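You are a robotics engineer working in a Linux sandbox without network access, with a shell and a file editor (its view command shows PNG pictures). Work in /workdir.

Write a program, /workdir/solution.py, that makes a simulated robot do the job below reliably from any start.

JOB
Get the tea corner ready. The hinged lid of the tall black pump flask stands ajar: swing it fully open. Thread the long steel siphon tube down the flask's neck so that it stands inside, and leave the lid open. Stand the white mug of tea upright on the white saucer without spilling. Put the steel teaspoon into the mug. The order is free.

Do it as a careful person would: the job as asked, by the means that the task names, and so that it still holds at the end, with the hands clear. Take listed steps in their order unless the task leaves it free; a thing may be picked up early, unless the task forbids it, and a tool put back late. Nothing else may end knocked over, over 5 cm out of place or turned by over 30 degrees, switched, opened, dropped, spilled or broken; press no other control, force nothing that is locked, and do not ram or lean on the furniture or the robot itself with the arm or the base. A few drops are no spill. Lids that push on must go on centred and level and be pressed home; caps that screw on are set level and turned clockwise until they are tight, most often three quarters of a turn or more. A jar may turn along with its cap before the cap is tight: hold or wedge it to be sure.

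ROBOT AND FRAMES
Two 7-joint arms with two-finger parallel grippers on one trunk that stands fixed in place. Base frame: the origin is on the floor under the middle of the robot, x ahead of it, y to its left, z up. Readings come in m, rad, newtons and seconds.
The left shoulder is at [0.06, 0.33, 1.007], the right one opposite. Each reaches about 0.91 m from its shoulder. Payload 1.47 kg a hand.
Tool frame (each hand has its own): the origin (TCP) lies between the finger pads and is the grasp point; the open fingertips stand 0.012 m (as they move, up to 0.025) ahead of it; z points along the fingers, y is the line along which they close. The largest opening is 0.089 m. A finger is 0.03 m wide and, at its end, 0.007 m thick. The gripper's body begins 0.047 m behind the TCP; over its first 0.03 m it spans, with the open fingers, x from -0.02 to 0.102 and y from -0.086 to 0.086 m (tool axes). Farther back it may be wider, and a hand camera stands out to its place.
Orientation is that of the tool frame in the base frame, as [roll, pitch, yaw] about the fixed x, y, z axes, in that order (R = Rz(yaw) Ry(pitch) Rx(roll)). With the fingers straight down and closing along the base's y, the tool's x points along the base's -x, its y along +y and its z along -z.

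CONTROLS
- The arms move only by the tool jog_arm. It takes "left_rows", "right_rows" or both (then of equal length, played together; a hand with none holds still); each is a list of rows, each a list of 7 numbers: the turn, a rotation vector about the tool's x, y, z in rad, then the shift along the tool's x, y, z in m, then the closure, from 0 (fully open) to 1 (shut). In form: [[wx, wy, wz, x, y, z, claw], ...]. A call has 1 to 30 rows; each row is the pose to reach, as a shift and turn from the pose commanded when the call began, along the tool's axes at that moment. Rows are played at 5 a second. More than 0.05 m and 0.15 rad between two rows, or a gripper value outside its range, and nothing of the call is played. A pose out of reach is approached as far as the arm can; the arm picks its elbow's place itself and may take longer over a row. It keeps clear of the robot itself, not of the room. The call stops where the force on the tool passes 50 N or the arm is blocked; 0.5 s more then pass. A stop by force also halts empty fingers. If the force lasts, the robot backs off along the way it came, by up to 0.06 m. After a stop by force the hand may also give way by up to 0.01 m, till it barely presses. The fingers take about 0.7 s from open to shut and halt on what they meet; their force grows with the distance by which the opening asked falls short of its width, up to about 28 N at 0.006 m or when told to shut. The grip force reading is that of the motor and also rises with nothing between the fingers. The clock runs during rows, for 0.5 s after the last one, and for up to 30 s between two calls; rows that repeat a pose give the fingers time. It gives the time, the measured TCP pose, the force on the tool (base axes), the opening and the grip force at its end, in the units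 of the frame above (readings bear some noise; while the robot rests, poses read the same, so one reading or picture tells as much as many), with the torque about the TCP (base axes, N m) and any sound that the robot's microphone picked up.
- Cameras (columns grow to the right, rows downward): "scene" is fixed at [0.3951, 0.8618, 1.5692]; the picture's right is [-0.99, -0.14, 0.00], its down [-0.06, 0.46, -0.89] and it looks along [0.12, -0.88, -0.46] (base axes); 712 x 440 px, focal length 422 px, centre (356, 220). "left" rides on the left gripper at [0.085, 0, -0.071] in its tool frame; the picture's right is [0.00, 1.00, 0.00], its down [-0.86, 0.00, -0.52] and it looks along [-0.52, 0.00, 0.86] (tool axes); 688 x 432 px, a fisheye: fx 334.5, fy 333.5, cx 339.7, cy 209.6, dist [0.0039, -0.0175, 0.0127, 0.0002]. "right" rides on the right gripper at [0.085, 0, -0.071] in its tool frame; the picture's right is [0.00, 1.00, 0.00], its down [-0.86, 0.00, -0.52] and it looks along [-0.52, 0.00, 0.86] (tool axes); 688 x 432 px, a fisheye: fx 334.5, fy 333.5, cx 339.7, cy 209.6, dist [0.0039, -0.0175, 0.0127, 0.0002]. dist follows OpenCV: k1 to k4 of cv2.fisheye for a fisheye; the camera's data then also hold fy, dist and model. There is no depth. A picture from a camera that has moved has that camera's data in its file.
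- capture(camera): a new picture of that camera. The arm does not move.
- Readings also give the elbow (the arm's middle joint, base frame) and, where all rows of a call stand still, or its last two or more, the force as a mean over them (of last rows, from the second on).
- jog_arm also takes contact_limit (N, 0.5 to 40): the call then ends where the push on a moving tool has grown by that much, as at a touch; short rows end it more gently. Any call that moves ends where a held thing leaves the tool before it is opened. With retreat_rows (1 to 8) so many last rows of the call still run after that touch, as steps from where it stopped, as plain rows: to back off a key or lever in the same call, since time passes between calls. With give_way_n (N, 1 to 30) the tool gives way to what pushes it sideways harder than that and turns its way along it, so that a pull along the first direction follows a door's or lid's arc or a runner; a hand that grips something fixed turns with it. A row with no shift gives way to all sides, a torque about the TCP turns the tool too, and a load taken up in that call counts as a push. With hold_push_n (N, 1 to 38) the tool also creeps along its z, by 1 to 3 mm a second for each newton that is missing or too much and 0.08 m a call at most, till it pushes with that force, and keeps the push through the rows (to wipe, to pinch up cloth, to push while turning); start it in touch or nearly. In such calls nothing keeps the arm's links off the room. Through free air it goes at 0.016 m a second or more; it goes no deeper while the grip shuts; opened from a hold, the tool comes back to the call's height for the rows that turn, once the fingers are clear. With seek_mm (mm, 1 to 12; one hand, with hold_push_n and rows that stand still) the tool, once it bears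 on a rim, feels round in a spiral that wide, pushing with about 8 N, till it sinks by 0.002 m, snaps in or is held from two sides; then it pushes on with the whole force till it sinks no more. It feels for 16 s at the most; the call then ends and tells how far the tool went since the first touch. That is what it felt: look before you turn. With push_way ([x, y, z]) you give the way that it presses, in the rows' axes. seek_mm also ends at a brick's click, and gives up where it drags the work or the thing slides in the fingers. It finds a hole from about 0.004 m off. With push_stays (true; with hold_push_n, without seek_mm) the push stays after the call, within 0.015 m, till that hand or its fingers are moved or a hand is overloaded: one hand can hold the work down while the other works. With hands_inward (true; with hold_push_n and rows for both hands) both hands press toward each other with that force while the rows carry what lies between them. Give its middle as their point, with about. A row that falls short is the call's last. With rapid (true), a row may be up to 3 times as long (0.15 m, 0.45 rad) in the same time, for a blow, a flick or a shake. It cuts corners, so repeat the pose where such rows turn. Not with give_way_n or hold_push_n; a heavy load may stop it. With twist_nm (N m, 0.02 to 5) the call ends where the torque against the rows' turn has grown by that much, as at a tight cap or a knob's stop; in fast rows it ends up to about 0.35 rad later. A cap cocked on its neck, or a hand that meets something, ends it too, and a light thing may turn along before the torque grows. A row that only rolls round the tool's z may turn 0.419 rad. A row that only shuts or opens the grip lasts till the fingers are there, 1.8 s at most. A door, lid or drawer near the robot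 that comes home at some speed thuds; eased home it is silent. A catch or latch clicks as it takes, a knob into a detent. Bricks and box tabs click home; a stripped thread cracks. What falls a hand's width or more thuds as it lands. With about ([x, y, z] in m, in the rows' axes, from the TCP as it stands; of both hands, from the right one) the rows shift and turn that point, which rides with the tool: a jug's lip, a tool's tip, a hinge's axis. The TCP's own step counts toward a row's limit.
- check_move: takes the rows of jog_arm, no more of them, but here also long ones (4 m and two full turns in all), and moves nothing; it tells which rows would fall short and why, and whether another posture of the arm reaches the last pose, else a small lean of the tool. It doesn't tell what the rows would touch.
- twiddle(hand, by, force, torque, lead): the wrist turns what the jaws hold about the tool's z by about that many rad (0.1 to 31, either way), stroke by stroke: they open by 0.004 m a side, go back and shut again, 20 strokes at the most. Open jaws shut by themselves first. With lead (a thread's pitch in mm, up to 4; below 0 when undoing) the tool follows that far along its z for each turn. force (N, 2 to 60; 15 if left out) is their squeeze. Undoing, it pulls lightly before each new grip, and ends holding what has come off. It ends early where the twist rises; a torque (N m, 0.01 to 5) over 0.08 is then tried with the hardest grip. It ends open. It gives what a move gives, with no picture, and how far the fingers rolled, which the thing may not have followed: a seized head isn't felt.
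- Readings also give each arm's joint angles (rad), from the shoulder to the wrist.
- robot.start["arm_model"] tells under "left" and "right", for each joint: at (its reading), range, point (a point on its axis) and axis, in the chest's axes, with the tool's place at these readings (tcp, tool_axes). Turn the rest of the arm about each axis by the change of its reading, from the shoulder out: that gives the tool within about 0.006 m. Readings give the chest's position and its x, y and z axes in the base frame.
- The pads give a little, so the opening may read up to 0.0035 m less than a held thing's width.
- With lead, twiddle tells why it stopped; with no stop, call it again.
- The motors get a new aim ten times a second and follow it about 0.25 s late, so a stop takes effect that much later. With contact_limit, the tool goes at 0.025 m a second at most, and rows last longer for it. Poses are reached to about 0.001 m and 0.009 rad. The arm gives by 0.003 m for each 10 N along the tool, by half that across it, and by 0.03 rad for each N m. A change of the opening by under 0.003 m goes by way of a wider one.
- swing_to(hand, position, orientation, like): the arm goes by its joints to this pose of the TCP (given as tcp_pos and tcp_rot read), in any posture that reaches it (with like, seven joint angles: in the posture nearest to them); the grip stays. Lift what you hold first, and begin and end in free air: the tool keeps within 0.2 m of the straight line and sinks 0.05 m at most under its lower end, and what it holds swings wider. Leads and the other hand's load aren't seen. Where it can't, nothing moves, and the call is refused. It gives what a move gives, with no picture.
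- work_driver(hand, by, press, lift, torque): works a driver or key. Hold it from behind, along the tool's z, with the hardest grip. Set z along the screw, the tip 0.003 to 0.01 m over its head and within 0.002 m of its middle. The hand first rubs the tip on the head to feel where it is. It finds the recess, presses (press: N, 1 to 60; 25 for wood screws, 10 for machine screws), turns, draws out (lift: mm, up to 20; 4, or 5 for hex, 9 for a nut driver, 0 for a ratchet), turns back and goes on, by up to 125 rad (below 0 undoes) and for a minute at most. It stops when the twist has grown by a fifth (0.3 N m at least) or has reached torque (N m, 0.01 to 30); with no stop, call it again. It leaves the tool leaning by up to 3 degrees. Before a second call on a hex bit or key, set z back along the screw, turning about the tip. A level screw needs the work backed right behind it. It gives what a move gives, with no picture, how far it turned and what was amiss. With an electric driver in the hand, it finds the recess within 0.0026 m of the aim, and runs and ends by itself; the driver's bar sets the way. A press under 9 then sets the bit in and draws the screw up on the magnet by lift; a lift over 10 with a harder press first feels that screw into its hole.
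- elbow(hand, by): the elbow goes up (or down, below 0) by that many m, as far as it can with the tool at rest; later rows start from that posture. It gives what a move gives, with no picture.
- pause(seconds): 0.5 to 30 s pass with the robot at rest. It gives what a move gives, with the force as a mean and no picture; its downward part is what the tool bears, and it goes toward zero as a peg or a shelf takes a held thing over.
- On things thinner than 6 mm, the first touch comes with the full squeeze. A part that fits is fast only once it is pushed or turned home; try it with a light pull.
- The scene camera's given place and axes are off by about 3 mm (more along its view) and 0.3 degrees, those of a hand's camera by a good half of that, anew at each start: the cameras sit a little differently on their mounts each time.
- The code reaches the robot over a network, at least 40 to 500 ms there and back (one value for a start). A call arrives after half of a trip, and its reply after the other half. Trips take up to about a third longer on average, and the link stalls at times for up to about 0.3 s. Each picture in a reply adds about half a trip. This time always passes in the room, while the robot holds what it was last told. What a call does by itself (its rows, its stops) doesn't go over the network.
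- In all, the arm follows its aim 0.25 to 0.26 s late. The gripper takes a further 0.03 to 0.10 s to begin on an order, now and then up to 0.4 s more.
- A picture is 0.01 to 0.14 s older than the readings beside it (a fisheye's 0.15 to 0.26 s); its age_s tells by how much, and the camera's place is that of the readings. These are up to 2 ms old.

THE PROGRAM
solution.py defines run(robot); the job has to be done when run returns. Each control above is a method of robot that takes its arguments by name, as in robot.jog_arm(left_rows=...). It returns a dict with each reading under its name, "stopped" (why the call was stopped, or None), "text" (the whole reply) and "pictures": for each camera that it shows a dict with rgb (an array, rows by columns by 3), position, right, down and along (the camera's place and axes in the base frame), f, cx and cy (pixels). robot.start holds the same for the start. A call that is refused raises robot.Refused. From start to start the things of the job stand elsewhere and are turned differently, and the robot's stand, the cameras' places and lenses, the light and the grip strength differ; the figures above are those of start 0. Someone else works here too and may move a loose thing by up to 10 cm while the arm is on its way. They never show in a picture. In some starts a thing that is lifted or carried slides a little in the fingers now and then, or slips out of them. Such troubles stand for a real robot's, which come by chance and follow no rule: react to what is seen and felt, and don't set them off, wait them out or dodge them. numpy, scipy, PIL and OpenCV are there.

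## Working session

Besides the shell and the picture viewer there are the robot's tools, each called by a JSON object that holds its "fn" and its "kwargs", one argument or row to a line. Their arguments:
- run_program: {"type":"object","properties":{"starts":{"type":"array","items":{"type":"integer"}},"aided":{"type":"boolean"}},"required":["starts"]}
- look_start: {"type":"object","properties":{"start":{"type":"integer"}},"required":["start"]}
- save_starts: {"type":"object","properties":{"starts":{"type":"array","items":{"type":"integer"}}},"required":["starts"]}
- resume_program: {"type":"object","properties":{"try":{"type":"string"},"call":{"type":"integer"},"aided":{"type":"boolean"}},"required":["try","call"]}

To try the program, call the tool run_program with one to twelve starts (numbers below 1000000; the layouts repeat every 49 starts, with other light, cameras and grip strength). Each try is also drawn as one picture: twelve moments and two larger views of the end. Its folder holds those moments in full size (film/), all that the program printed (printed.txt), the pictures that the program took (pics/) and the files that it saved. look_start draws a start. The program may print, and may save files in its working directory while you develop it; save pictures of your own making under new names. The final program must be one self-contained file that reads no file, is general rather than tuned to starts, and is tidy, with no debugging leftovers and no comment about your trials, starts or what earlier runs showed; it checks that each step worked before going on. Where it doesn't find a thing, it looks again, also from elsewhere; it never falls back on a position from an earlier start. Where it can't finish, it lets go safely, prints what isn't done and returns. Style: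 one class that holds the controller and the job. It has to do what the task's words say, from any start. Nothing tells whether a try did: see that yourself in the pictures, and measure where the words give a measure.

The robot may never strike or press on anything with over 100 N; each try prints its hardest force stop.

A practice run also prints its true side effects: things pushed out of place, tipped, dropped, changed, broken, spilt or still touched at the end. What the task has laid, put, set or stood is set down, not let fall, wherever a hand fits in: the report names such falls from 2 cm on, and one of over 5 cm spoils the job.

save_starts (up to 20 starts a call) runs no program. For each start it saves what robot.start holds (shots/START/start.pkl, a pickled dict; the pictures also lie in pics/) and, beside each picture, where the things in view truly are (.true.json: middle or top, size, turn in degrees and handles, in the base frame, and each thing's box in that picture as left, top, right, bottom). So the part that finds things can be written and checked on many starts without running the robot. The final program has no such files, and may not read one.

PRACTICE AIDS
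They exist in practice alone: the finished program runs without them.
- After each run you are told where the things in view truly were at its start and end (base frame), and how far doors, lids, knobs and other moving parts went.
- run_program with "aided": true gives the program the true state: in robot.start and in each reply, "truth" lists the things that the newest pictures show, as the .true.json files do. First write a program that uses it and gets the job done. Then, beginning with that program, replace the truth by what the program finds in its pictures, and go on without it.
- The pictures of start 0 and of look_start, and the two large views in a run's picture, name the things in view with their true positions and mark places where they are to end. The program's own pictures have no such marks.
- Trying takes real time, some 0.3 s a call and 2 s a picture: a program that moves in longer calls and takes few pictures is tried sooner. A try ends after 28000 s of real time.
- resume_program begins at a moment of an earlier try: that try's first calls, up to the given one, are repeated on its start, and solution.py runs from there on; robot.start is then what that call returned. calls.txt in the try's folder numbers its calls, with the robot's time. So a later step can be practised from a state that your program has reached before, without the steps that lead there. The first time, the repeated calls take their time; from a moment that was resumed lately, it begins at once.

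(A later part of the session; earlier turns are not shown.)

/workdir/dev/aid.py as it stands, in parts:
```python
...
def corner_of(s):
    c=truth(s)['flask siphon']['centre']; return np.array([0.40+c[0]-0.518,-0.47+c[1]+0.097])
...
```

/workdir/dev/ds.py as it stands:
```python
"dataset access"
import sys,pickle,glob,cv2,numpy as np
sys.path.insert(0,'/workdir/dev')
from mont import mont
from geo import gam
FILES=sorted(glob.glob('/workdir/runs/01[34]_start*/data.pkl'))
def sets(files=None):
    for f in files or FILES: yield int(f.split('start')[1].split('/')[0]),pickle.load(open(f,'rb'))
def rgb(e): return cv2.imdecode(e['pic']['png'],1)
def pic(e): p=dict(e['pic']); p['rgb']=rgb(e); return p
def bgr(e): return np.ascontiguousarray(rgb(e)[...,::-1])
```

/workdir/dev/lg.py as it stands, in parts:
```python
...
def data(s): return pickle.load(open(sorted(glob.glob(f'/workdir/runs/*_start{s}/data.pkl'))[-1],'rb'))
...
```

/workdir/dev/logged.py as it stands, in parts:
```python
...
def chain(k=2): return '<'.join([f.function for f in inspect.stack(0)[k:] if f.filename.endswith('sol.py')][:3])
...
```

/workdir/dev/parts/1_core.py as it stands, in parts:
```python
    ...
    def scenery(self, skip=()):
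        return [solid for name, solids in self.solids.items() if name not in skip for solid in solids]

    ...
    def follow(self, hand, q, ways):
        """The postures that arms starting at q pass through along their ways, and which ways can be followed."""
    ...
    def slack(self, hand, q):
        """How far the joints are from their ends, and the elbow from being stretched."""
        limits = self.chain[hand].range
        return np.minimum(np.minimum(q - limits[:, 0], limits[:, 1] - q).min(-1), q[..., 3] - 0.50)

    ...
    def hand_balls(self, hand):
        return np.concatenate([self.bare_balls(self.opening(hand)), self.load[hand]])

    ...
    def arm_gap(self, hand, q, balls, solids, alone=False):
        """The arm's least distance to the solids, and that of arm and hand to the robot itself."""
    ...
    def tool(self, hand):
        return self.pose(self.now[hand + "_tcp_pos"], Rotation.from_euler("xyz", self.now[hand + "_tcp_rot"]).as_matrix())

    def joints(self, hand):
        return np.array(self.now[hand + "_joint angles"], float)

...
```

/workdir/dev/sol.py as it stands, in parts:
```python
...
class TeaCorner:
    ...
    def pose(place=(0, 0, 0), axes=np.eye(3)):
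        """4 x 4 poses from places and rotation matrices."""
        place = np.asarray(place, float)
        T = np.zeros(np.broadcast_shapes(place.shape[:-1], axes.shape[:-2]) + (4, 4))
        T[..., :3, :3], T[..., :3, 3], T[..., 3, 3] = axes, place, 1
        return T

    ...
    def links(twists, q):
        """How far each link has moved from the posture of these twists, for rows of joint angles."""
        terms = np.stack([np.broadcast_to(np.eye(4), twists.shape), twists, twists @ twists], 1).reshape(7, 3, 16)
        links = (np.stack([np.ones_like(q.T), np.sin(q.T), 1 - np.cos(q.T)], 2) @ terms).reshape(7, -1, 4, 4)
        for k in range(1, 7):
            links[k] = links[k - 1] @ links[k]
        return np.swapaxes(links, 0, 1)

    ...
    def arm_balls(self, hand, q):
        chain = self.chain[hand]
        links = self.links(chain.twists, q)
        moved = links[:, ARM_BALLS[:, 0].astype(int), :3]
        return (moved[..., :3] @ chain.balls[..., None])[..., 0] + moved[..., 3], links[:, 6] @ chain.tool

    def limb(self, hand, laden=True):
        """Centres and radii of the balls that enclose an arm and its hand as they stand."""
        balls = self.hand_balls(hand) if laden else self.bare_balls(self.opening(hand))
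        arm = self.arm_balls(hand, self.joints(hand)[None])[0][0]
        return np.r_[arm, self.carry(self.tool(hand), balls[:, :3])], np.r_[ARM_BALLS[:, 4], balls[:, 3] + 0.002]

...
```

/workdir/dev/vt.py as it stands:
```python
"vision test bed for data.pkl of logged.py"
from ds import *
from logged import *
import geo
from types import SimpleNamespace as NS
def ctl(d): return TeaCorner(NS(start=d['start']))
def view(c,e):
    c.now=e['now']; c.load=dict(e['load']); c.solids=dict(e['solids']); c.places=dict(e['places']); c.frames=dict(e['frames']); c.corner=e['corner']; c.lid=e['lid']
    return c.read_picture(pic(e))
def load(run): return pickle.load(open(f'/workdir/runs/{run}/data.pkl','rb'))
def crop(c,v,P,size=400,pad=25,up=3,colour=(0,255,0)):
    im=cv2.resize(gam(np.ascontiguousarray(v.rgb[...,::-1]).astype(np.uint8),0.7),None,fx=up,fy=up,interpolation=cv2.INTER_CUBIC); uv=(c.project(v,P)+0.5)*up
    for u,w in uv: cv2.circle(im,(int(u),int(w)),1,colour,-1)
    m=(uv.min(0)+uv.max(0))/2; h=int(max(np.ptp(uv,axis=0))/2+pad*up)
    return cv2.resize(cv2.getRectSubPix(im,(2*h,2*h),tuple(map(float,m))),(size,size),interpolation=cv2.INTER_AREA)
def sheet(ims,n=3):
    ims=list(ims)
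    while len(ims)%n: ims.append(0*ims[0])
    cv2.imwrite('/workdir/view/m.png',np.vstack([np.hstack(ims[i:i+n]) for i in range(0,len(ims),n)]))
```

{"fn": "run_program", "kwargs": {
  "starts": [362,363,364,365,366,367,368,369],
  "aided": true
}}

```text
start 362: the program ran to its end; ended at 594 s after 200 calls; force stops 0; side effects: siphon on the floor; picture: runs/022_start362/film.png
truly, at the start (base frame, m): far flask lid middle [0.792, -0.219, 1.243], turned to 34.3 degrees (shut 0.0, open 95.0); flask siphon middle [0.518, -0.147, 0.915], turned 148.0 degrees; mug middle [0.711, 0.187, 0.945], turned 44.0 degrees; saucer middle [0.533, 0.155, 0.911], turned -168.0 degrees; teaspoon middle [0.59, 0.02, 0.907], turned 0.0 degrees
truly, at the end (base frame, m): far flask lid middle [0.753, -0.142, 1.263], turned to 95.0 degrees (shut 0.0, open 95.0); flask siphon middle [-0.183, -0.439, 0.015], turned -137.0 degrees; mug middle [0.711, 0.187, 0.945], turned 44.0 degrees; saucer middle [0.533, 0.155, 0.911], turned -168.0 degrees; teaspoon middle [0.721, 0.189, 0.972], turned -136.0 degrees
truly, parts that move: far flask lid turns from 0 (shut) to 95 (open) degrees: 34.3 at the start, 34.3 to 95 on the way, 95 at the end; soap bottle flip cap turns from 0 (shut) to 160 (open) degrees: 152 at the start, 152 to 152 on the way, 152 at the end; far flask pump slides from 0 (shut) to 22 (open) mm: -0 at the start, -0 to -0 on the way, -0 at the end; tap lever turns from 0 (shut) to 45 (open) degrees: -0 at the start, -0 to -0 on the way, -0 at the end; tap spout turns from 0 (shut) to 115 (open) degrees: 0 at the start, 0 to 0 on the way, 0 at the end; far window handle turns from 0 (shut) to 90 (open) degrees: 0 at the start, 0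 to 0 on the way, 0 at the end
Trouble: the siphon slipped out of the fingers.
Trouble: the siphon is nowhere to be seen.
Trouble: the siphon is nowhere to be seen.
Trouble: no safe way found to the mug.
Trouble: no safe way found to the mug.
Trouble: no safe way found to the mug.
Trouble: no safe way found to the mug.
Trouble: no safe way found to the mug.
Trouble: no safe way found to the mug.
Not done: the siphon is not seen in the flask; the mug is not seen on the saucer.

start 363: the program ran to its end; ended at 436 s after 193 calls; force stops 0; side effects: none; picture: runs/022_start363/film.png
truly, at the start (base frame, m): far flask lid middle [0.631, -0.182, 1.243], turned to 34.3 degrees (shut 0.0, open 95.0); flask siphon middle [0.368, -0.097, 0.915], turned 148.0 degrees; mug middle [0.57, 0.247, 0.945], turned -88.0 degrees; saucer middle [0.396, 0.188, 0.911], turned 3.0 degrees; teaspoon middle [0.422, 0.07, 0.907], turned 2.0 degrees; pump flask middle [0.623, -0.201, 1.046], turned -23.0 degrees; far flask pump middle [0.642, -0.157, 1.251], slid to -0.0 (shut 0.0, open 0.022); soap bottle flip cap middle [0.705, 0.204, 1.106], turned to 152.0 degrees (shut 0.0, open 160.0); tap spout middle [0.701, 0.546, 1.162], turned to 0.0 degrees (shut 0.0, open 115.0); water bottle middle [0.626, 0.064, 1.045], turned -140.0 degrees
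truly, at the end (base frame, m): far flask lid middle [0.665, -0.102, 1.263], turned to 95.0 degrees (shut 0.0, open 95.0); flask siphon middle [0.626, -0.195, 1.074], turned 58.0 degrees; mug middle [0.397, 0.179, 0.952], turned -88.0 degrees; saucer middle [0.396, 0.188, 0.911], turned 3.0 degrees; teaspoon middle [0.414, 0.203, 0.975], turned -157.0 degrees
truly, parts that move: far flask lid turns from 0 (shut) to 95 (open) degrees: 34.3 at the start, 34.3 to 95 on the way, 95 at the end; far flask pump slides from 0 (shut) to 22 (open) mm: -0 at the start, -0 to -0 on the way, -0 at the end; soap bottle flip cap turns from 0 (shut) to 160 (open) degrees: 152 at the start, 152 to 152 on the way, 152 at the end; tap spout turns from 0 (shut) to 115 (open) degrees: 0 at the start, 0 to 0 on the way, 0 at the end; tap lever turns from 0 (shut) to 45 (open) degrees: -0 at the start, -0 to -0 on the way, -0 at the end; far window handle turns from 0 (shut) to 90 (open) degrees: 0 at the start, 0 to 0 on the way, 0 at the end
Trouble: the siphon slipped out of the fingers.
Trouble: the spoon slipped out of the fingers.
Trouble: no safe way found to the mug.
The tea corner is ready.

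start 364: the program ran to its end; ended at 403 s after 148 calls; force stops 0; side effects: none; picture: runs/022_start364/film.png
truly, at the start (base frame, m): far flask lid middle [0.679, -0.268, 1.243], turned to 34.3 degrees (shut 0.0, open 95.0); flask siphon middle [0.418, -0.147, 0.915], turned 148.0 degrees; flask top [0.687, -0.269, 0.949], turned 84.0 degrees; mug middle [0.589, 0.181, 0.945], turned -25.0 degrees; saucer middle [0.414, 0.119, 0.911], turned 90.0 degrees; teaspoon middle [0.512, 0.005, 0.907], turned 1.0 degrees; far flask pump middle [0.652, -0.265, 1.251], slid to -0.0 (shut 0.0, open 0.022); pump flask middle [0.7, -0.27, 1.046], turned 84.0 degrees
truly, at the end (base frame, m): far flask lid middle [0.592, -0.258, 1.263], turned to 95.0 degrees (shut 0.0, open 95.0); flask siphon middle [0.684, -0.274, 1.074], turned 149.0 degrees; mug middle [0.436, 0.11, 0.952], turned -25.0 degrees; saucer middle [0.414, 0.119, 0.911], turned 90.0 degrees; teaspoon middle [0.416, 0.099, 0.975], turned 58.0 degrees
truly, parts that move: far flask lid turns from 0 (shut) to 95 (open) degrees: 34.3 at the start, 33.6 to 95 on the way, 95 at the end; far flask pump slides from 0 (shut) to 22 (open) mm: -0 at the start, -0 to -0 on the way, -0 at the end; soap bottle flip cap turns from 0 (shut) to 160 (open) degrees: 152 at the start, 152 to 152 on the way, 152 at the end; tap spout turns from 0 (shut) to 115 (open) degrees: 0 at the start, 0 to 0 on the way, 0 at the end; far window handle turns from 0 (shut) to 90 (open) degrees: 0 at the start, 0 to 0 on the way, 0 at the end; tap lever turns from 0 (shut) to 45 (open) degrees: -0 at the start, -0 to -0 on the way, -0 at the end
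Trouble: the right hand did not get where it was sent (stopped in row 16 (right hand): the arm was blocked (forearm on something outside); the commanded pose is now the measured one).
The tea corner is ready.

start 365: the program ran to its end; ended at 457 s after 205 calls; force stops 0; side effects: none; picture: runs/022_start365/film.png
truly, at the start (base frame, m): far flask lid middle [0.621, -0.3, 1.243], turned to 34.3 degrees (shut 0.0, open 95.0); flask siphon middle [0.418, -0.147, 0.915], turned 148.0 degrees; flask top [0.613, -0.298, 0.949], turned -107.0 degrees; mug middle [0.658, 0.214, 0.946], turned -178.0 degrees; saucer middle [0.424, 0.106, 0.911], turned -10.0 degrees; teaspoon middle [0.344, -0.136, 0.907], turned 112.0 degrees; pump flask middle [0.6, -0.294, 1.046], turned -107.0 degrees
truly, at the end (base frame, m): far flask lid middle [0.704, -0.325, 1.263], turned to 95.0 degrees (shut 0.0, open 95.0); flask siphon middle [0.607, -0.301, 1.074], turned -164.0 degrees; mug middle [0.4, 0.105, 0.952], turned -175.0 degrees; saucer middle [0.424, 0.106, 0.911], turned -10.0 degrees; teaspoon middle [0.426, 0.083, 0.977], turned 103.0 degrees
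truly, parts that move: far flask lid turns from 0 (shut) to 95 (open) degrees: 34.3 at the start, 34.3 to 95 on the way, 95 at the end; soap bottle flip cap turns from 0 (shut) to 160 (open) degrees: 152 at the start, 152 to 152 on the way, 152 at the end; tap spout turns from 0 (shut) to 115 (open) degrees: 0 at the start, 0 to 0 on the way, 0 at the end; tap lever turns from 0 (shut) to 45 (open) degrees: -0 at the start, -0 to -0 on the way, -0 at the end; far window handle turns from 0 (shut) to 90 (open) degrees: 0 at the start, 0 to 0 on the way, 0 at the end; far flask pump slides from 0 (shut) to 22 (open) mm: -0 at the start, -0 to -0 on the way, -0 at the end
Trouble: the mug slid down onto the counter.
Trouble: the spoon slipped out of the fingers.
Trouble: the spoon slipped out of the fingers.
The tea corner is ready.

start 366: the program ran to its end; ended at 338 s after 133 calls; force stops 0; side effects: none; picture: runs/022_start366/film.png
truly, at the start (base frame, m): far flask lid middle [0.626, -0.194, 1.243], turned to 34.3 degrees (shut 0.0, open 95.0); flask siphon middle [0.418, -0.147, 0.915], turned 148.0 degrees; mug middle [0.564, 0.183, 0.945], turned -101.0 degrees; saucer middle [0.4, 0.164, 0.911], turned 84.0 degrees; teaspoon middle [0.468, 0.005, 0.907], turned -3.0 degrees; far flask pump middle [0.6, -0.199, 1.251], slid to -0.0 (shut 0.0, open 0.022); pump flask middle [0.647, -0.191, 1.046], turned 100.0 degrees
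truly, at the end (base frame, m): far flask lid middle [0.541, -0.21, 1.263], turned to 95.0 degrees (shut 0.0, open 95.0); flask siphon middle [0.636, -0.196, 1.074], turned 104.0 degrees; mug middle [0.396, 0.144, 0.952], turned -101.0 degrees; saucer middle [0.4, 0.164, 0.911], turned 84.0 degrees; teaspoon middle [0.418, 0.176, 0.977], turned -148.0 degrees; far flask pump middle [0.521, -0.213, 1.243], slid to -0.0 (shut 0.0, open 0.022)
truly, parts that move: far flask lid turns from 0 (shut) to 95 (open) degrees: 34.3 at the start, 34.3 to 95 on the way, 95 at the end; far flask pump slides from 0 (shut) to 22 (open) mm: -0 at the start, -0 to -0 on the way, -0 at the end; soap bottle flip cap turns from 0 (shut) to 160 (open) degrees: 152 at the start, 152 to 152 on the way, 152 at the end; tap spout turns from 0 (shut) to 115 (open) degrees: 0 at the start, 0 to 0 on the way, 0 at the end; far window handle turns from 0 (shut) to 90 (open) degrees: 0 at the start, 0 to 0 on the way, 0 at the end; tap lever turns from 0 (shut) to 45 (open) degrees: -0 at the start, -0 to -0 on the way, -0 at the end
The tea corner is ready.

start 367: the program ran to its end; ended at 331 s after 140 calls; force stops 0; side effects: none; picture: runs/022_start367/film.png
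truly, at the start (base frame, m): far flask lid middle [0.745, -0.155, 1.243], turned to 34.3 degrees (shut 0.0, open 95.0); flask siphon middle [0.468, -0.097, 0.915], turned 148.0 degrees; mug middle [0.639, 0.218, 0.945], turned -122.0 degrees; saucer middle [0.429, 0.218, 0.911], turned -169.0 degrees; teaspoon middle [0.407, 0.072, 0.907], turned -20.0 degrees
truly, at the end (base frame, m): far flask lid middle [0.765, -0.071, 1.263], turned to 95.0 degrees (shut 0.0, open 95.0); flask siphon middle [0.74, -0.158, 1.074], turned -99.0 degrees; mug middle [0.419, 0.205, 0.952], turned -122.0 degrees; saucer middle [0.429, 0.218, 0.911], turned -169.0 degrees; teaspoon middle [0.434, 0.239, 0.975], turned -135.0 degrees
truly, parts that move: far flask lid turns from 0 (shut) to 95 (open) degrees: 34.3 at the start, 34.3 to 95 on the way, 95 at the end; soap bottle flip cap turns from 0 (shut) to 160 (open) degrees: 152 at the start, 152 to 152 on the way, 152 at the end; far flask pump slides from 0 (shut) to 22 (open) mm: -0 at the start, -0 to -0 on the way, -0 at the end; tap spout turns from 0 (shut) to 115 (open) degrees: 0 at the start, 0 to 0 on the way, 0 at the end; tap lever turns from 0 (shut) to 45 (open) degrees: -0 at the start, -0 to -0 on the way, -0 at the end; far window handle turns from 0 (shut) to 90 (open) degrees: 0 at the start, 0 to 0 on the way, 0 at the end
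The tea corner is ready.

start 368: the program ran to its end; ended at 284 s after 128 calls; force stops 0; side effects: none; picture: runs/022_start368/film.png
truly, at the start (base frame, m): far flask lid middle [0.544, -0.155, 1.243], turned to 34.3 degrees (shut 0.0, open 95.0); flask siphon middle [0.418, -0.097, 0.915], turned 148.0 degrees; mug middle [0.583, 0.225, 0.945], turned -99.0 degrees; saucer middle [0.43, 0.19, 0.911], turned -90.0 degrees; teaspoon middle [0.383, 0.073, 0.907], turned 176.0 degrees; pump flask middle [0.544, -0.134, 1.046], turned 178.0 degrees; bottle cap middle [0.676, 0.064, 1.187], turned -140.0 degrees
truly, at the end (base frame, m): far flask lid middle [0.541, -0.242, 1.263], turned to 95.0 degrees (shut 0.0, open 95.0); flask siphon middle [0.544, -0.148, 1.074], turned 115.0 degrees; mug middle [0.426, 0.17, 0.952], turned -99.0 degrees; saucer middle [0.43, 0.19, 0.911], turned -90.0 degrees; teaspoon middle [0.442, 0.202, 0.974], turned -150.0 degrees; far flask pump middle [0.54, -0.262, 1.243], slid to -0.0 (shut 0.0, open 0.022)
truly, parts that move: far flask lid turns from 0 (shut) to 95 (open) degrees: 34.3 at the start, 34.3 to 95 on the way, 95 at the end; soap bottle flip cap turns from 0 (shut) to 160 (open) degrees: 152 at the start, 152 to 152 on the way, 152 at the end; tap spout turns from 0 (shut) to 115 (open) degrees: 0 at the start, 0 to 0 on the way, 0 at the end; far flask pump slides from 0 (shut) to 22 (open) mm: -0 at the start, -0 to -0 on the way, -0 at the end; far window handle turns from 0 (shut) to 90 (open) degrees: 0 at the start, 0 to 0 on the way, 0 at the end; tap lever turns from 0 (shut) to 45 (open) degrees: -0 at the start, -0 to -0 on the way, -0 at the end
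The tea corner is ready.

start 369: the program ran to its end; ended at 323 s after 145 calls; force stops 0; side effects: none; picture: runs/022_start369/film.png
truly, at the start (base frame, m): far flask lid middle [0.68, -0.309, 1.243], turned to 34.3 degrees (shut 0.0, open 95.0); flask siphon middle [0.368, -0.197, 0.915], turned 148.0 degrees; flask top [0.675, -0.302, 0.949], turned -145.0 degrees; mug middle [0.569, 0.112, 0.945], turned -112.0 degrees; saucer middle [0.399, 0.11, 0.911], turned -85.0 degrees; teaspoon middle [0.44, -0.03, 0.907], turned 0.0 degrees; pump flask middle [0.667, -0.291, 1.046], turned -145.0 degrees; water bottle middle [0.626, -0.036, 1.045], turned -140.0 degrees; bottle cap middle [0.626, -0.036, 1.187], turned -140.0 degrees; tap spout middle [0.701, 0.446, 1.162], turned to 0.0 degrees (shut 0.0, open 115.0); water bottle middle [0.773, -0.067, 1.045], turned -65.0 degrees; bottle cap middle [0.773, -0.067, 1.187], turned -65.0 degrees
truly, at the end (base frame, m): far flask lid middle [0.729, -0.38, 1.263], turned to 95.0 degrees (shut 0.0, open 95.0); flask siphon middle [0.678, -0.307, 1.074], turned 142.0 degrees; mug middle [0.392, 0.093, 0.952], turned -112.0 degrees; saucer middle [0.399, 0.11, 0.911], turned -85.0 degrees; teaspoon middle [0.415, 0.107, 0.974], turned 164.0 degrees
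truly, parts that move: far flask lid turns from 0 (shut) to 95 (open) degrees: 34.3 at the start, 34.3 to 95 on the way, 95 at the end; tap spout turns from 0 (shut) to 115 (open) degrees: 0 at the start, 0 to 0 on the way, 0 at the end; soap bottle flip cap turns from 0 (shut) to 160 (open) degrees: 152 at the start, 152 to 152 on the way, 152 at the end; tap lever turns from 0 (shut) to 45 (open) degrees: -0 at the start, -0 to -0 on the way, -0 at the end; far flask pump slides from 0 (shut) to 22 (open) mm: -0 at the start, -0 to -0 on the way, -0 at the end; far window handle turns from 0 (shut) to 90 (open) degrees: 0 at the start, 0 to 0 on the way, 0 at the end
Trouble: the spoon has been moved.
The tea corner is ready.
```

```bash
cd /workdir; dev/lg 022_start362 | grep -v "find<\|survey" | head -40; cat dev/calls.py; cat /tmp/fit_mug.txt
```

```text
 0 0 #-1 work flask 3 [2.1 -0.5 4 -3] lid 31 score 1.03
 34 8 #3 find_flask<lid flask 1 [3.5 2.0 -1 -1] lid 33 score 1.70
 61 13 lid right 0.0 96
 84 22 #6 find_flask<lid flask 1 [1.0 -5.0 -1 -0] lid 95 score 2.17
 84 22 == swing_lid True
 87 25 #8 find_flask<siphon_is_in flask 1 [-0.5 -6.4 -0 0] lid 95 score 1.99
 93 28 #10 find_flask<siphon_is_in flask 2 [2.3 -3.4 -1 -1] lid 94 score 1.80
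 113 34 #13 check<take<pick_siphon siphon 1 [1.0 -2.1 0] like 0.98 gap 0.47 vis 0.89
 118 36 #14 check<take<pick_siphon siphon 1 [1.1 -3.0 0] like 0.82 gap 0.36 vis 0.84
 125 38 hold right siphon 0.0458
 142 43 !! Trouble: the siphon slipped out of the fingers.
 147 47 #17 find_flask<siphon_is_in flask 1 [4.8 1.7 0 0] lid 95 score 1.91
 158 51 #19 find_flask<siphon_is_in flask 2 [2.0 0.6 -0 -1] lid 94 score 1.74
 167 55 #21 covered False
 340 99 !! Trouble: the siphon is nowhere to be seen.
 348 102 #46 find_flask<siphon_is_in flask 1 [3.4 0.8 -0 -1] lid 94 score 1.88
 359 106 #48 find_flask<siphon_is_in flask 2 [2.4 1.3 -0 -2] lid 93 score 1.70
 368 110 #50 covered False
 430 129 !! Trouble: the siphon is nowhere to be seen.
 430 129 == thread_siphon False
 444 135 !! Trouble: no safe way found to the mug.
 453 141 !! Trouble: no safe way found to the mug.
 461 147 !! Trouble: no safe way found to the mug.
 461 147 == place_mug False
 485 157 #77 check<take<pick_spoon spoon 1 [1.9 -1.0 1] like 0.92 gap 0.44 vis 1.00
 490 159 #78 check<take<pick_spoon spoon 1 [1.1 -1.3 -0] like 0.72 gap 0.23 vis 1.00
 493 160 ease take<pick_spoon<place_spoon right short 0.002 [0.3, -0.2, 0.6]
 496 161 hold right spoon 0.0081
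 545 177 #83 tea 0.039
 545 177 == place_spoon True
 554 183 !! Trouble: no safe way found to the mug.
 562 189 !! Trouble: no safe way found to the mug.
 572 195 !! Trouble: no safe way found to the mug.
 572 195 == place_mug False
 579 198 #97 find_flask<lid flask 1 [0.0 3.6 -1 -1] lid 94 score 1.68
 579 198 == swing_lid True
 594 200 == <lambda> True
 594 200 == <lambda> True
 594 200 !! Not done: the siphon is not seen in the flask; the mug is not seen on the saucer.
 594 200 real 1322s cpu 228s
"calls.py rundir t0 t1"
import pickle,sys,numpy as np
d=pickle.load(open(f'/workdir/runs/{sys.argv[1]}/data.pkl','rb')); t0,t1=map(float,sys.argv[2:4])
for n,kw,r in d['log']:
    if t0<=r['time_s']<=t1:
        h='left' if 'left_rows' in kw else 'right'
        print('%.1f'%r['time_s'],h[0],len(kw[h+'_rows']),kw.get('contact_limit',''),r[h+'_tcp_pos'],r[h+'_ft_force'],r[h+'_opening'],(r['stopped'] or '')[11:60],[l for l in r['text'].split('\n') if 'sound' in l or 'hear' in l] or '')
pos 160 wrong ['15_start131#24', '15_start131#31', '15_start131#46', '15_start131#74', '16_start146#24', '16_start205#23', '16_start44#24', '16_start44#25'] like [0.16 0.38 0.66 0.83] gap [-0.1  -0.01  0.09] neg [0.32 0.46 0.53 0.68]
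loss 1.359 [0.4, 0.23, 0.03, 0.54, -0.01, -0.09, 0.16, 0.37, -0.01, -0.06, 0.19, -0.02, 0.3, -0.03, -0.01, 0.08, -0.05, 0.28, 0.07, 0.08, 0.04, 0.16, -0.05, -0.14, 0.01, -0.06, -0.21]
pos 160 wrong ['15_start131#24', '15_start131#31', '15_start131#46', '16_start146#24', '16_start205#23', '16_start44#24', '16_start44#25', '16_start44#30'] like [0.43 0.66 0.87 1.09] gap [-0.12 -0.01  0.16] neg [0.33 0.51 0.6  0.65]
pos 95 wrong ['15_start131#51', '16_start146#24', '16_start2#38', '16_start205#23', '16_start44#25', '16_start67#60', '16_start67#61', '18_start343#41'] like [0.45 0.58 0.89 1.03] gap [-0.09  0.01  0.1 ] neg [0.61 0.75 0.79 0.98]
loss 1.500 [0.45, 0.28, 0.07, 0.64, -0.01, 0.02, 0.26, 0.21, -0.06, -0.04, 0.11, 0.01, 0.06, -0.05, -0.01, 0.01, -0.02, 0.26, 0.04, 0.0, 0.08, 0.01, -0.0, -0.04, 0.0, -0.08, -0.21]
pos 95 wrong ['15_start131#51', '16_start146#24', '16_start2#38', '16_start44#25', '16_start67#61', '18_start343#41', '18_start343#50', '18_start347#0'] like [0.32 0.54 0.82 1.  ] gap [-0.08  0.02  0.13] neg [0.38 0.5  0.57 0.64]
pos 149 wrong ['15_start131#24', '15_start131#52', '15_start131#53', '15_start7#61', '15_start7#74', '16_start2#38', '16_start44#32', '16_start44#47'] like [0.32 0.54 0.82 1.05] gap [-0.15  0.01  0.13] neg [0.43 0.6  0.65 0.67]
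loss 1.606 [0.47, 0.27, 0.09, 0.63, -0.01, 0.04, 0.25, 0.14, -0.05, -0.03, 0.08, 0.03, 0.09, -0.02, -0.01, 0.01, -0.03, 0.26, 0.02, 0.02, 0.04, 0.03, 0.0, -0.01, 0.0, -0.08, -0.14]
pos 149 wrong ['15_start131#24', '15_start131#52', '15_start131#53', '15_start7#61', '15_start7#74', '16_start2#38', '16_start44#47', '16_start67#28'] like [0.32 0.54 0.81 1.05] gap [-0.15  0.01  0.13] neg [0.4  0.55 0.63 0.67]
```

```bash
cd /workdir; dev/lg 022_start364 | head -30
```

```text
 0 0 #-1 work flask 3 [-1.6 -2.7 1 1] lid 36 score 0.90
 16 5 #1 survey mug 2 [1.6 1.2 0] like 0.71 gap 0.45 
 16 5 #1 survey saucer 2 [-0.2 1.3 0] like 1.41 gap 1.94 
 16 5 #1 survey siphon 2 [0.9 2.0 0] like 0.74 gap 0.37 
 16 5 #1 survey spoon 2 [0.9 1.6 -1] like 0.87 gap 0.82 
 16 5 == survey True
 36 8 #3 find_flask<lid flask 1 [-1.0 0.8 0 -1] lid 34 score 2.03
 58 13 lid right 0.075 96
 92 27 #7 find_flask<lid flask 1 [3.0 -0.9 1 -0] lid 95 score 2.03
 92 27 == swing_lid True
 97 30 #9 find_flask<siphon_is_in flask 1 [0.9 0.5 1 -1] lid 94 score 2.13
 105 32 !! Trouble: the right hand did not get where it was sent (stopped in row 16 (right hand): the arm
 110 35 #12 find_flask<siphon_is_in flask 1 [1.7 -0.9 0 -0] lid 95 score 2.06
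 116 38 #14 find_flask<siphon_is_in flask 2 [1.5 0.2 1 -1] lid 94 score 2.01
 122 41 #16 find<pick_siphon siphon 1 [-0.6 -3.3 -0] like 0.69 gap 0.13 
 145 45 #17 check<take<pick_siphon siphon 1 [-0.7 -0.2 0] like 0.91  vis 0.74
 150 47 #18 check<take<pick_siphon siphon 1 [-0.3 0.2 0] like 0.89 gap 0.47 vis 0.74
 156 49 hold right siphon 0.0458
 176 53 rise 0.08 grip [-0.588 -0.003]
 199 62 #22 find_flask<siphon_is_in flask 1 [0.5 -0.0 0 -1] lid 94 score 2.05
 209 66 #24 find_flask<siphon_is_in flask 2 [1.4 0.0 1 -0] lid 95 score 2.01
 226 70 #25 covered True
 226 70 == thread_siphon True
 232 73 #27 find<mug saucer 1 [1.0 1.6 0] like 1.59 gap 1.18 
 237 76 #29 find<mug mug 1 [1.0 0.2 1] like 1.15  
 244 78 #30 check<take<pick_mug mug 1 [-1.4 -0.0 2] like 0.92 gap 0.64 vis 1.00
 248 80 #31 check<take<pick_mug mug 1 [-2.3 1.9 1] like 0.67 gap 0.33 vis 0.99
 255 82 hold left mug 0.0759
 272 94 #32 check<place_mug saucer 1 [1.7 0.3 0] like 0.90 gap 0.57 vis 0.37
 277 95 ease place_mug left short 0.015 [-0.3, -0.1, -3.0]
```

```bash
cd /workdir; cat > /tmp/c1.py <<'E'
from vt import *
np.set_printoptions(precision=3,suppress=True,linewidth=200)
d=load('022_start362'); c=ctl(d); print('corner',d['data'][12]['corner'])
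for n,kw,r in d['log']:
    if 120<=r['time_s']<=146:
        h='left' if 'left_rows' in kw else 'right'; t=[t for t in r.get('truth') or [] if t['name']=='flask siphon']
        print('%.1f'%r['time_s'],h[0],len(kw[h+'_rows']),r[h+'_tcp_pos'],r[h+'_tcp_rot'],r[h+'_opening'],(r['stopped'] or '')[:90],[(x['centre'],x['tilt']) for x in t],[l for l in r['text'].split('\n') if 'sound' in l or 'hear' in l] or '')
# the way of the carrying call
prev=None
for n,kw,r in d['log']:
    if 130<r['time_s']<142.5 and 'right_rows' in kw and prev is not None:
        T=c.pose(prev['right_tcp_pos'],Rotation.from_euler('xyz',prev['right_tcp_rot']).as_matrix())
        for row in kw['right_rows'][::2]:
            P=T@c.pose(row[3:6],Rotation.from_rotvec(row[:3]).as_matrix()); print('   ',P[:3,3],P[:3,2],P[:3,0])
    prev=r
d=load('022_start364'); c=ctl(d); print('corner',d['data'][12]['corner'], corner_of(d['n']))
for n,kw,r in d['log']:
    if 100<=r['time_s']<=106:
        e=d['data'][9]; view(c,e); c.now=r; print(r['time_s'],r['stopped'],r['right_tcp_pos'],r['right_elbow'],r['right_joint angles'])
        C,R=c.limb('right')
        for name,s in c.solids.items():
            g=np.array([c.gap(s,C[k][None,None],R[k:k+1])[0] for k in range(len(C))]); 
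            if g.min()<0.05: print(name,g.argmin(),g.min().round(3),C[g.argmin()])
E
dev/py /tmp/c1.py
```

```text
corner [ 0.396 -0.513  0.   ]
122.8 r 8 [0.5171, -0.2427, 0.9293] [3.14, 0.108, -1.584] 0.0639  [([0.518, -0.147, 0.915], 84)] 
124.8 r 2 [0.5171, -0.2426, 0.9286] [3.14, 0.11, -1.584] 0.0458  [([0.518, -0.147, 0.915], 84)] 
127.3 r 8 [0.5179, -0.2479, 1.0171] [3.14, 0.108, -1.584] 0.0458  [([0.519, -0.152, 1.004], 84)] 
137.0 r 30 [0.4997, -0.121, 1.1515] [-1.826, -0.697, -0.527] 0.0458  [([0.453, -0.062, 1.083], 48)] 
140.7 r 29 [0.4706, -0.1681, 1.3106] [-0.88, -1.126, -1.379] 0.0 stopped in row 15 (right hand): the held thing left the tool; the commanded pose is now th [([0.201, -0.504, 0.127], 156)] ['heard: thud']
142.2 r 2 [0.4709, -0.1672, 1.3096] [-0.888, -1.126, -1.37] 0.0102  [([-0.199, -0.45, 0.015], 84)] ['heard: thud, thud, thud']
145.4 r 6 [0.5251, -0.3199, 1.1953] [-1.45, -1.007, -1.325] 0.0102  [([-0.183, -0.439, 0.015], 84)] 
    [ 0.511 -0.239  1.023] [-0.002  0.139 -0.99 ] [ 0.049 -0.989 -0.139]
    [ 0.502 -0.225  1.036] [ 0.012  0.195 -0.981] [ 0.148 -0.97  -0.191]
    [ 0.497 -0.21   1.041] [ 0.038  0.254 -0.966] [ 0.25  -0.939 -0.237]
    [ 0.495 -0.196  1.034] [ 0.075  0.312 -0.947] [ 0.353 -0.897 -0.268]
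    [ 0.495 -0.184  1.031] [ 0.123  0.369 -0.921] [ 0.455 -0.846 -0.279]
    [ 0.496 -0.172  1.03 ] [ 0.178  0.424 -0.888] [ 0.553 -0.789 -0.266]
    [ 0.498 -0.161  1.033] [ 0.238  0.477 -0.846] [ 0.645 -0.729 -0.229]
    [ 0.501 -0.152  1.039] [ 0.301  0.526 -0.795] [ 0.726 -0.667 -0.167]
    [ 0.503 -0.143  1.048] [ 0.363  0.572 -0.735] [ 0.79  -0.607 -0.083]
    [ 0.505 -0.136  1.06 ] [ 0.422  0.614 -0.667] [ 0.834 -0.551  0.02 ]
    [ 0.506 -0.129  1.074] [ 0.475  0.652 -0.59 ] [ 0.855 -0.501  0.135]
    [ 0.506 -0.125  1.09 ] [ 0.522  0.685 -0.508] [ 0.851 -0.459  0.256]
    [ 0.505 -0.121  1.106] [ 0.561  0.713 -0.421] [ 0.823 -0.425  0.376]
    [ 0.503 -0.119  1.124] [ 0.591  0.735 -0.332] [ 0.774 -0.401  0.49 ]
    [ 0.5   -0.119  1.142] [ 0.613  0.752 -0.242] [ 0.707 -0.385  0.593]
    [ 0.498 -0.122  1.16 ] [ 0.633  0.76  -0.149] [ 0.62  -0.382  0.685]
    [ 0.495 -0.125  1.177] [ 0.641  0.765 -0.063] [ 0.53  -0.382  0.757]
    [ 0.487 -0.131  1.208] [0.645 0.764 0.018] [ 0.435 -0.387  0.813]
    [ 0.48  -0.138  1.236] [0.646 0.758 0.094] [ 0.339 -0.395  0.854]
    [ 0.475 -0.147  1.264] [0.645 0.746 0.164] [ 0.245 -0.405  0.881]
    [ 0.471 -0.158  1.289] [0.644 0.731 0.226] [ 0.156 -0.415  0.896]
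    [ 0.47  -0.17   1.312] [0.644 0.712 0.281] [ 0.074 -0.423  0.903]
    [ 0.474 -0.197  1.351] [0.649 0.667 0.367] [-0.069 -0.429  0.901]
    [ 0.489 -0.226  1.379] [0.665 0.616 0.422] [-0.18  -0.416  0.891]
    [ 0.514 -0.257  1.394] [0.694 0.566 0.446] [-0.26  -0.381  0.887]
    [ 0.547 -0.286  1.396] [0.732 0.519 0.442] [-0.311 -0.323  0.894]
    [ 0.583 -0.301  1.387] [0.765 0.487 0.422] [-0.332 -0.263  0.906]
    [ 0.621 -0.301  1.379] [0.785 0.469 0.404] [-0.339 -0.221  0.914]
    [ 0.655 -0.293  1.377] [0.798 0.459 0.391] [-0.341 -0.193  0.92 ]
    [ 0.689 -0.285  1.374] [0.81  0.449 0.377] [-0.341 -0.163  0.926]
    [ 0.471 -0.168  1.311] [0.647 0.712 0.274] [ 0.082 -0.422  0.903]
corner [ 0.302 -0.521  0.   ] [ 0.3  -0.52]
104.8 stopped in row 16 (right hand): the arm was blocked (forearm on something outside); the commanded pose is now the measured one [0.4325, -0.0776, 1.1031] [0.177, -0.4768, 1.2382] [-1.134, 0.778, 2.236, 2.059, -0.89, 1.415, 0.932]
walls 8 -0.014 [ 0.247 -0.501  1.189]
```

```bash
cd /workdir; cat > dev/slips.py <<'E'
"lists all slip-outs: where from, where to (room corner frame)"
from vt import *
import glob
np.set_printoptions(precision=3,suppress=True,linewidth=200)
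for f in sorted(glob.glob('/workdir/runs/0*/data.pkl')):
    run=f.split('/')[-2]
    if run<(sys.argv[1] if len(sys.argv)>1 else '013'): continue
    d=pickle.load(open(f,'rb')); L=d['log']; co=corner_of(d['n']); co=np.r_[co[:2],0]
    for k,(n,kw,r) in enumerate(L):
        h='left' if 'left_rows' in kw else 'right'
        if k and kw[h+'_rows'][-1][6]==1 and r[h+'_opening']<0.001 and L[k-1][2][h+'_opening']>0.003 and L[k-1][1].get(h+'_rows',[[0]*7])[-1][6]==1:
            w=L[k-1][2][h+'_opening']; name='flask siphon' if w>0.03 else 'teaspoon'
            ts=[t for _,_,q in L[k+1:k+4] for t in q.get('truth') or [] if t['name']==name]
            print(run,name[-6:],np.array(r[h+'_tcp_pos'])-co,'->',(np.array(ts[-1]['centre'])-co,ts[-1]['tilt']) if ts else '?')
E
dev/py dev/slips.py; cat > /tmp/c2.py <<'E'
from vt import *
np.set_printoptions(precision=2,suppress=True,linewidth=200)
d=load('022_start364'); c=ctl(d); L=d['log']
for k,(n,kw,r) in enumerate(L):
    if 104<=r['time_s']<=106:
        view(c,d['data'][9]); c.now=L[k-1][2]; T=c.tool('right'); rows=np.array(kw['right_rows']); P=T@c.pose(rows[:,3:6],Rotation.from_rotvec(rows[:,:3]).as_matrix())
        along,good=c.follow('right',c.joints('right')[None],P[None]); print(len(rows),good,c.joints('right'))
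        for i,q in enumerate(along[0]): 
            if i%2: print(i+1,q,'slack %.2f gap %.3f'%(c.slack('right',q),c.arm_gap('right',q[None],c.hand_balls('right'),c.scenery())[0]))
        print(np.array(r['right_joint angles']))
print(c.chain['right'].range)
E
dev/py /tmp/c2.py; sed -n 168,200p dev/parts/1_core.py
```

```text
014_start131 aspoon [0.066 0.334 1.001] -> (array([0.069, 0.376, 0.907]), 18)
014_start205 siphon [0.118 0.247 0.981] -> (array([0.118, 0.375, 0.915]), 84)
014_start205 aspoon [0.171 0.534 1.108] -> (array([0.199, 0.565, 0.907]), 18)
014_start269 siphon [0.118 0.234 0.995] -> (array([0.078, 0.373, 0.915]), 84)
014_start67 siphon [0.119 0.244 1.019] -> (array([0.179, 0.355, 0.915]), 84)
014_start67 aspoon [0.046 0.549 1.076] -> (array([-0.093,  0.616,  0.036]), 26)
015_start7 siphon [0.074 0.553 1.212] -> (array([-0.109,  1.129,  0.015]), 84)
015_start7 aspoon [0.251 0.536 1.086] -> (array([0.259, 0.408, 0.907]), 0)
016_start67 siphon [0.133 0.35  1.056] -> (array([0.127, 0.413, 0.915]), 84)
016_start67 aspoon [0.231 0.512 0.937] -> (array([0.233, 0.563, 0.907]), 18)
016_start7 siphon [0.085 0.213 1.409] -> (array([0.219, 0.243, 0.915]), 84)
016_start7 aspoon [0.261 0.394 0.95 ] -> (array([0.271, 0.432, 0.907]), 18)
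018_start343 aspoon [0.11  0.67  1.147] -> (array([0.144, 0.64 , 0.986]), 18)
018_start344 siphon [0.157 0.238 1.322] -> (array([0.264, 0.087, 0.915]), 84)
018_start347 siphon [0.118 0.275 1.018] -> (array([0.119, 0.376, 0.915]), 84)
021_start354 aspoon [0.118 0.514 1.02 ] -> (array([0.117, 0.515, 0.907]), 13)
021_start356 aspoon [0.128 0.513 0.944] -> (array([0.162, 0.517, 0.907]), 13)
021_start361 siphon [0.13  0.289 1.14 ] -> (array([0.138, 0.4  , 0.915]), 84)
022_start362 siphon [0.071 0.352 1.311] -> (array([-0.583,  0.081,  0.015]), 84)
022_start363 siphon [0.177 0.211 1.069] -> (array([0.218, 0.301, 0.915]), 84)
022_start363 aspoon [0.153 0.514 1.039] -> (array([0.137, 0.484, 0.907]), 5)
022_start365 aspoon [0.098 0.35  1.023] -> (array([0.068, 0.37 , 0.907]), 13)
022_start365 aspoon [0.083 0.333 0.95 ] -> (array([0.06 , 0.369, 0.908]), 176)
20 [ True] [-0.09  0.22  1.26  1.44 -1.36  1.9  -0.02]
2 [-0.25  0.15  1.35  1.57 -1.12  1.79  0.03] slack 1.07 gap 0.025
4 [-0.49 -0.18  1.29  1.75 -0.6   1.48 -0.05] slack 1.25 gap 0.025
6 [-0.4  -0.25  1.13  1.82 -0.43  1.4  -0.04] slack 1.32 gap 0.025
8 [-0.33 -0.31  1.01  1.9  -0.26  1.33 -0.03] slack 1.26 gap 0.025
10 [-0.28 -0.37  0.89  1.97 -0.09  1.25 -0.02] slack 1.18 gap 0.025
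12 [-0.24 -0.43  0.78  2.05  0.07  1.17  0.  ] slack 1.11 gap 0.025
14 [-0.2  -0.5   0.68  2.13  0.23  1.09  0.02] slack 1.03 gap 0.025
16 [-0.17 -0.56  0.58  2.21  0.39  1.    0.05] slack 0.95 gap 0.025
18 [-0.15 -0.63  0.48  2.29  0.55  0.9   0.07] slack 0.87 gap 0.025
20 [-0.13 -0.68  0.41  2.35  0.67  0.83  0.09] slack 0.81 gap 0.025
[-1.13  0.78  2.24  2.06 -0.89  1.42  0.93]
[[-3.05  3.05]
 [-2.02  2.06]
 [-3.05  3.05]
 [-0.05  3.16]
 [-3.05  3.05]
 [-1.66  3.11]
 [-3.05  3.05]]

    def tool_at(self, hand, q):
        return self.links(self.chain[hand].twists, q)[:, 6] @ self.chain[hand].tool

    def solve(self, hand, q, goals, rounds):
        """Joint angles for the goals by least joint motion, as the arm itself finds them, and which are met."""
        chain, q, unmet = self.chain[hand], q.copy(), np.arange(len(q))
        for k in range(rounds + 1):
            links = self.links(chain.twists, q[unmet])
            tool = links[:, 6] @ chain.tool
            turn = goals[unmet, :3, :3] @ np.swapaxes(tool[:, :3, :3], 1, 2)
            axis = (turn - np.swapaxes(turn, 1, 2))[:, [2, 0, 1], [1, 2, 0]]
            sine = np.linalg.norm(axis, axis=1) + 1e-12
            angle = np.arctan2(sine, np.trace(turn, axis1=1, axis2=2) - 1)
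            error = np.c_[goals[unmet, :3, 3] - tool[:, :3, 3], axis * (angle / sine)[:, None]]
            off = np.linalg.norm(error, axis=1) > 5e-4
            unmet = unmet[off]
            if k == rounds or not len(unmet):
                return q, np.bincount(unmet, minlength=len(q)) == 0
            axes, points = np.moveaxis(links[off, :, :3] @ chain.lines, -1, 0)
            Jt = np.concatenate([np.cross(axes, tool[off, None, :3, 3] - points), axes], 2)
            step = (Jt @ np.linalg.solve(np.swapaxes(Jt, 1, 2) @ Jt + 2e-4 * np.eye(6), error[off, :, None]))[..., 0]
            step *= np.minimum(1, 0.5 / (np.abs(step).max(1, keepdims=True) + 1e-9))
            q[unmet] = np.clip(q[unmet] + step, *chain.range.T)

    def follow(self, hand, q, ways):
        """The postures that arms starting at q pass through along their ways, and which ways can be followed."""
        postures, good = [], np.ones(len(q), bool)
        for k in range(ways.shape[1]):
            after, met = self.solve(hand, q, ways[:, k], 5)
            good &= met & (np.abs(after - q).max(1) < 0.6)
            q = after
            postures.append(q)
```

```bash
cd /workdir; cat > dev/div.py <<'E'
"predicted vs real joints for all jog calls"
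from vt import *
import glob
np.set_printoptions(precision=2,suppress=True,linewidth=200)
def jac(c,h,q):
    ch=c.chain[h]; links=c.links(ch.twists,q); tool=links[:,6]@ch.tool; axes,points=np.moveaxis(links[:,:,:3]@ch.lines,-1,0)
    return np.concatenate([np.cross(axes,tool[:,None,:3,3]-points),axes],2)
R=[]
for f in sorted(glob.glob('/workdir/runs/0*/data.pkl')):
    run=f.split('/')[-2]
    if run<'015': continue
    d=pickle.load(open(f,'rb')); L=d['log']; c=ctl(d); prev=d['start']
    for k,(n,kw,r) in enumerate(L):
        h='left' if 'left_rows' in kw else 'right'; rows=np.array(kw[h+'_rows'])
        if len(rows)>3 and 'contact_limit' not in kw and (not r['stopped'] or 'blocked' in r['stopped']):
            c.now=prev; T=c.tool(h); P=T@c.pose(rows[:,3:6],Rotation.from_rotvec(rows[:,:3]).as_matrix())
            along,good=c.follow(h,c.joints(h)[None],P[None]); q=along[0]; q0=c.joints(h); c.now=r
            el=lambda q: c.arm_balls(h,q[None])[0][0][6]
            sv=np.linalg.svd(jac(c,h,q),compute_uv=False)[:,-1]; A=c.arm_balls(h,q)[0]
            mast=(np.linalg.norm(A[...,:2]-(-0.1,0),axis=-1)-ARM_BALLS[:,4]).min()
            R.append((run+'@%.0f'%r['time_s'],h[0],np.linalg.norm(el(q[-1])-el(c.joints(h))),sv.min(),np.hypot(np.sin(q[:,1]),np.cos(q[:,2])).min(),np.hypot(np.sin(q[:,5]),np.cos(q[:,4])).min(),c.slack(h,q).min(),mast,np.abs(np.diff(np.r_[[q0],q],axis=0)).max(),len(rows)))
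        prev=r
pickle.dump(R,open('/tmp/div.pkl','wb'))
A=np.array([r[2:] for r in R]); print(len(A),np.percentile(A[:,0]*100,(50,90,97,99,100)))
print('elbow err, sv, shoulder, wrist, slack, mast, maxstep, rows')
for k in np.argsort(-A[:,0])[:32]: print(*R[k][:2],np.round(A[k],3).tolist())
print(np.percentile(A[:,1:],(5,25,50),axis=0).round(3).tolist())
E
dev/py dev/div.py
```

```text
1527 [ 0.22  0.52  0.87  1.33 32.05]
elbow err, sv, shoulder, wrist, slack, mast, maxstep, rows
022_start364@105 r [0.32, 0.025, 0.158, 1.002, 0.813, 0.199, 0.309, 20.0]
021_start359@36 l [0.174, 0.003, 0.032, 0.995, 0.603, 0.238, 0.073, 16.0]
022_start369@94 r [0.032, 0.016, 0.959, 0.247, 0.456, 0.195, 0.092, 26.0]
016_start7@273 l [0.023, 0.036, 0.825, 1.08, 0.144, 0.145, 0.417, 14.0]
021_start357@60 r [0.02, 0.121, 1.115, 0.403, 0.235, 0.183, 0.088, 27.0]
016_start205@94 r [0.018, 0.013, 0.805, 0.077, 0.549, 0.21, 0.221, 9.0]
021_start359@334 l [0.018, 0.018, 0.133, 1.3, 0.652, 0.229, 0.103, 7.0]
021_start358@273 r [0.018, 0.069, 0.612, 0.655, 0.479, 0.118, 0.164, 22.0]
021_start354@143 r [0.018, 0.083, 0.515, 0.94, 0.83, 0.065, 0.304, 14.0]
018_start343@399 l [0.016, 0.136, 0.951, 0.979, 1.02, 0.213, 0.083, 24.0]
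018_start344@47 r [0.015, 0.071, 0.388, 0.624, 0.548, 0.094, 0.218, 17.0]
018_start351@294 l [0.014, 0.027, 0.173, 1.26, 0.373, 0.1, 0.202, 23.0]
018_start344@448 l [0.014, 0.008, 0.939, 0.112, 0.49, 0.193, 0.109, 16.0]
018_start347@227 l [0.014, 0.027, 0.962, 0.836, 0.654, 0.217, 0.273, 8.0]
022_start367@50 l [0.013, 0.167, 0.933, 1.029, 0.974, 0.198, 0.067, 20.0]
018_start344@432 l [0.013, 0.014, 0.795, 0.197, 0.647, 0.212, 0.094, 17.0]
018_start352@384 r [0.013, 0.133, 0.872, 1.169, 1.132, 0.124, 0.142, 13.0]
022_start362@537 r [0.013, 0.158, 0.92, 1.123, 0.865, 0.187, 0.094, 16.0]
018_start344@150 r [0.013, 0.083, 1.247, 0.994, 0.453, 0.159, 0.18, 17.0]
015_start7@154 r [0.012, 0.112, 0.642, 1.184, 0.938, 0.121, 0.177, 15.0]
022_start364@122 r [0.012, 0.071, 0.476, 1.281, 0.669, 0.226, 0.151, 9.0]
016_start205@166 l [0.012, 0.126, 1.039, 1.288, 0.596, 0.225, 0.097, 17.0]
021_start359@86 r [0.012, 0.147, 0.87, 0.965, 0.39, 0.123, 0.076, 17.0]
022_start369@62 r [0.012, 0.051, 1.016, 0.554, 0.776, 0.206, 0.356, 6.0]
018_start348@73 l [0.012, 0.088, 0.905, 0.419, 0.728, 0.095, 0.15, 12.0]
022_start369@15 l [0.012, 0.03, 0.149, 1.33, 1.086, 0.137, 0.162, 7.0]
018_start346@142 r [0.012, 0.124, 1.239, 0.469, 0.598, 0.18, 0.311, 22.0]
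021_start359@112 r [0.011, 0.025, 0.13, 1.21, 0.945, 0.205, 0.358, 23.0]
022_start362@549 l [0.011, 0.068, 0.35, 1.329, 0.826, 0.213, 0.189, 4.0]
021_start358@150 r [0.011, 0.154, 0.927, 1.002, 0.656, 0.136, 0.119, 11.0]
018_start352@258 r [0.011, 0.129, 0.89, 0.986, 0.958, 0.129, 0.205, 21.0]
021_start355@190 r [0.011, 0.118, 0.808, 1.128, 0.8, 0.173, 0.129, 30.0]
[[0.051, 0.414, 0.651, 0.361, 0.091, 0.04, 4.0], [0.087, 0.715, 0.974, 0.549, 0.155, 0.065, 8.0], [0.124, 0.916, 1.16, 0.756, 0.209, 0.087, 16.0]]
```

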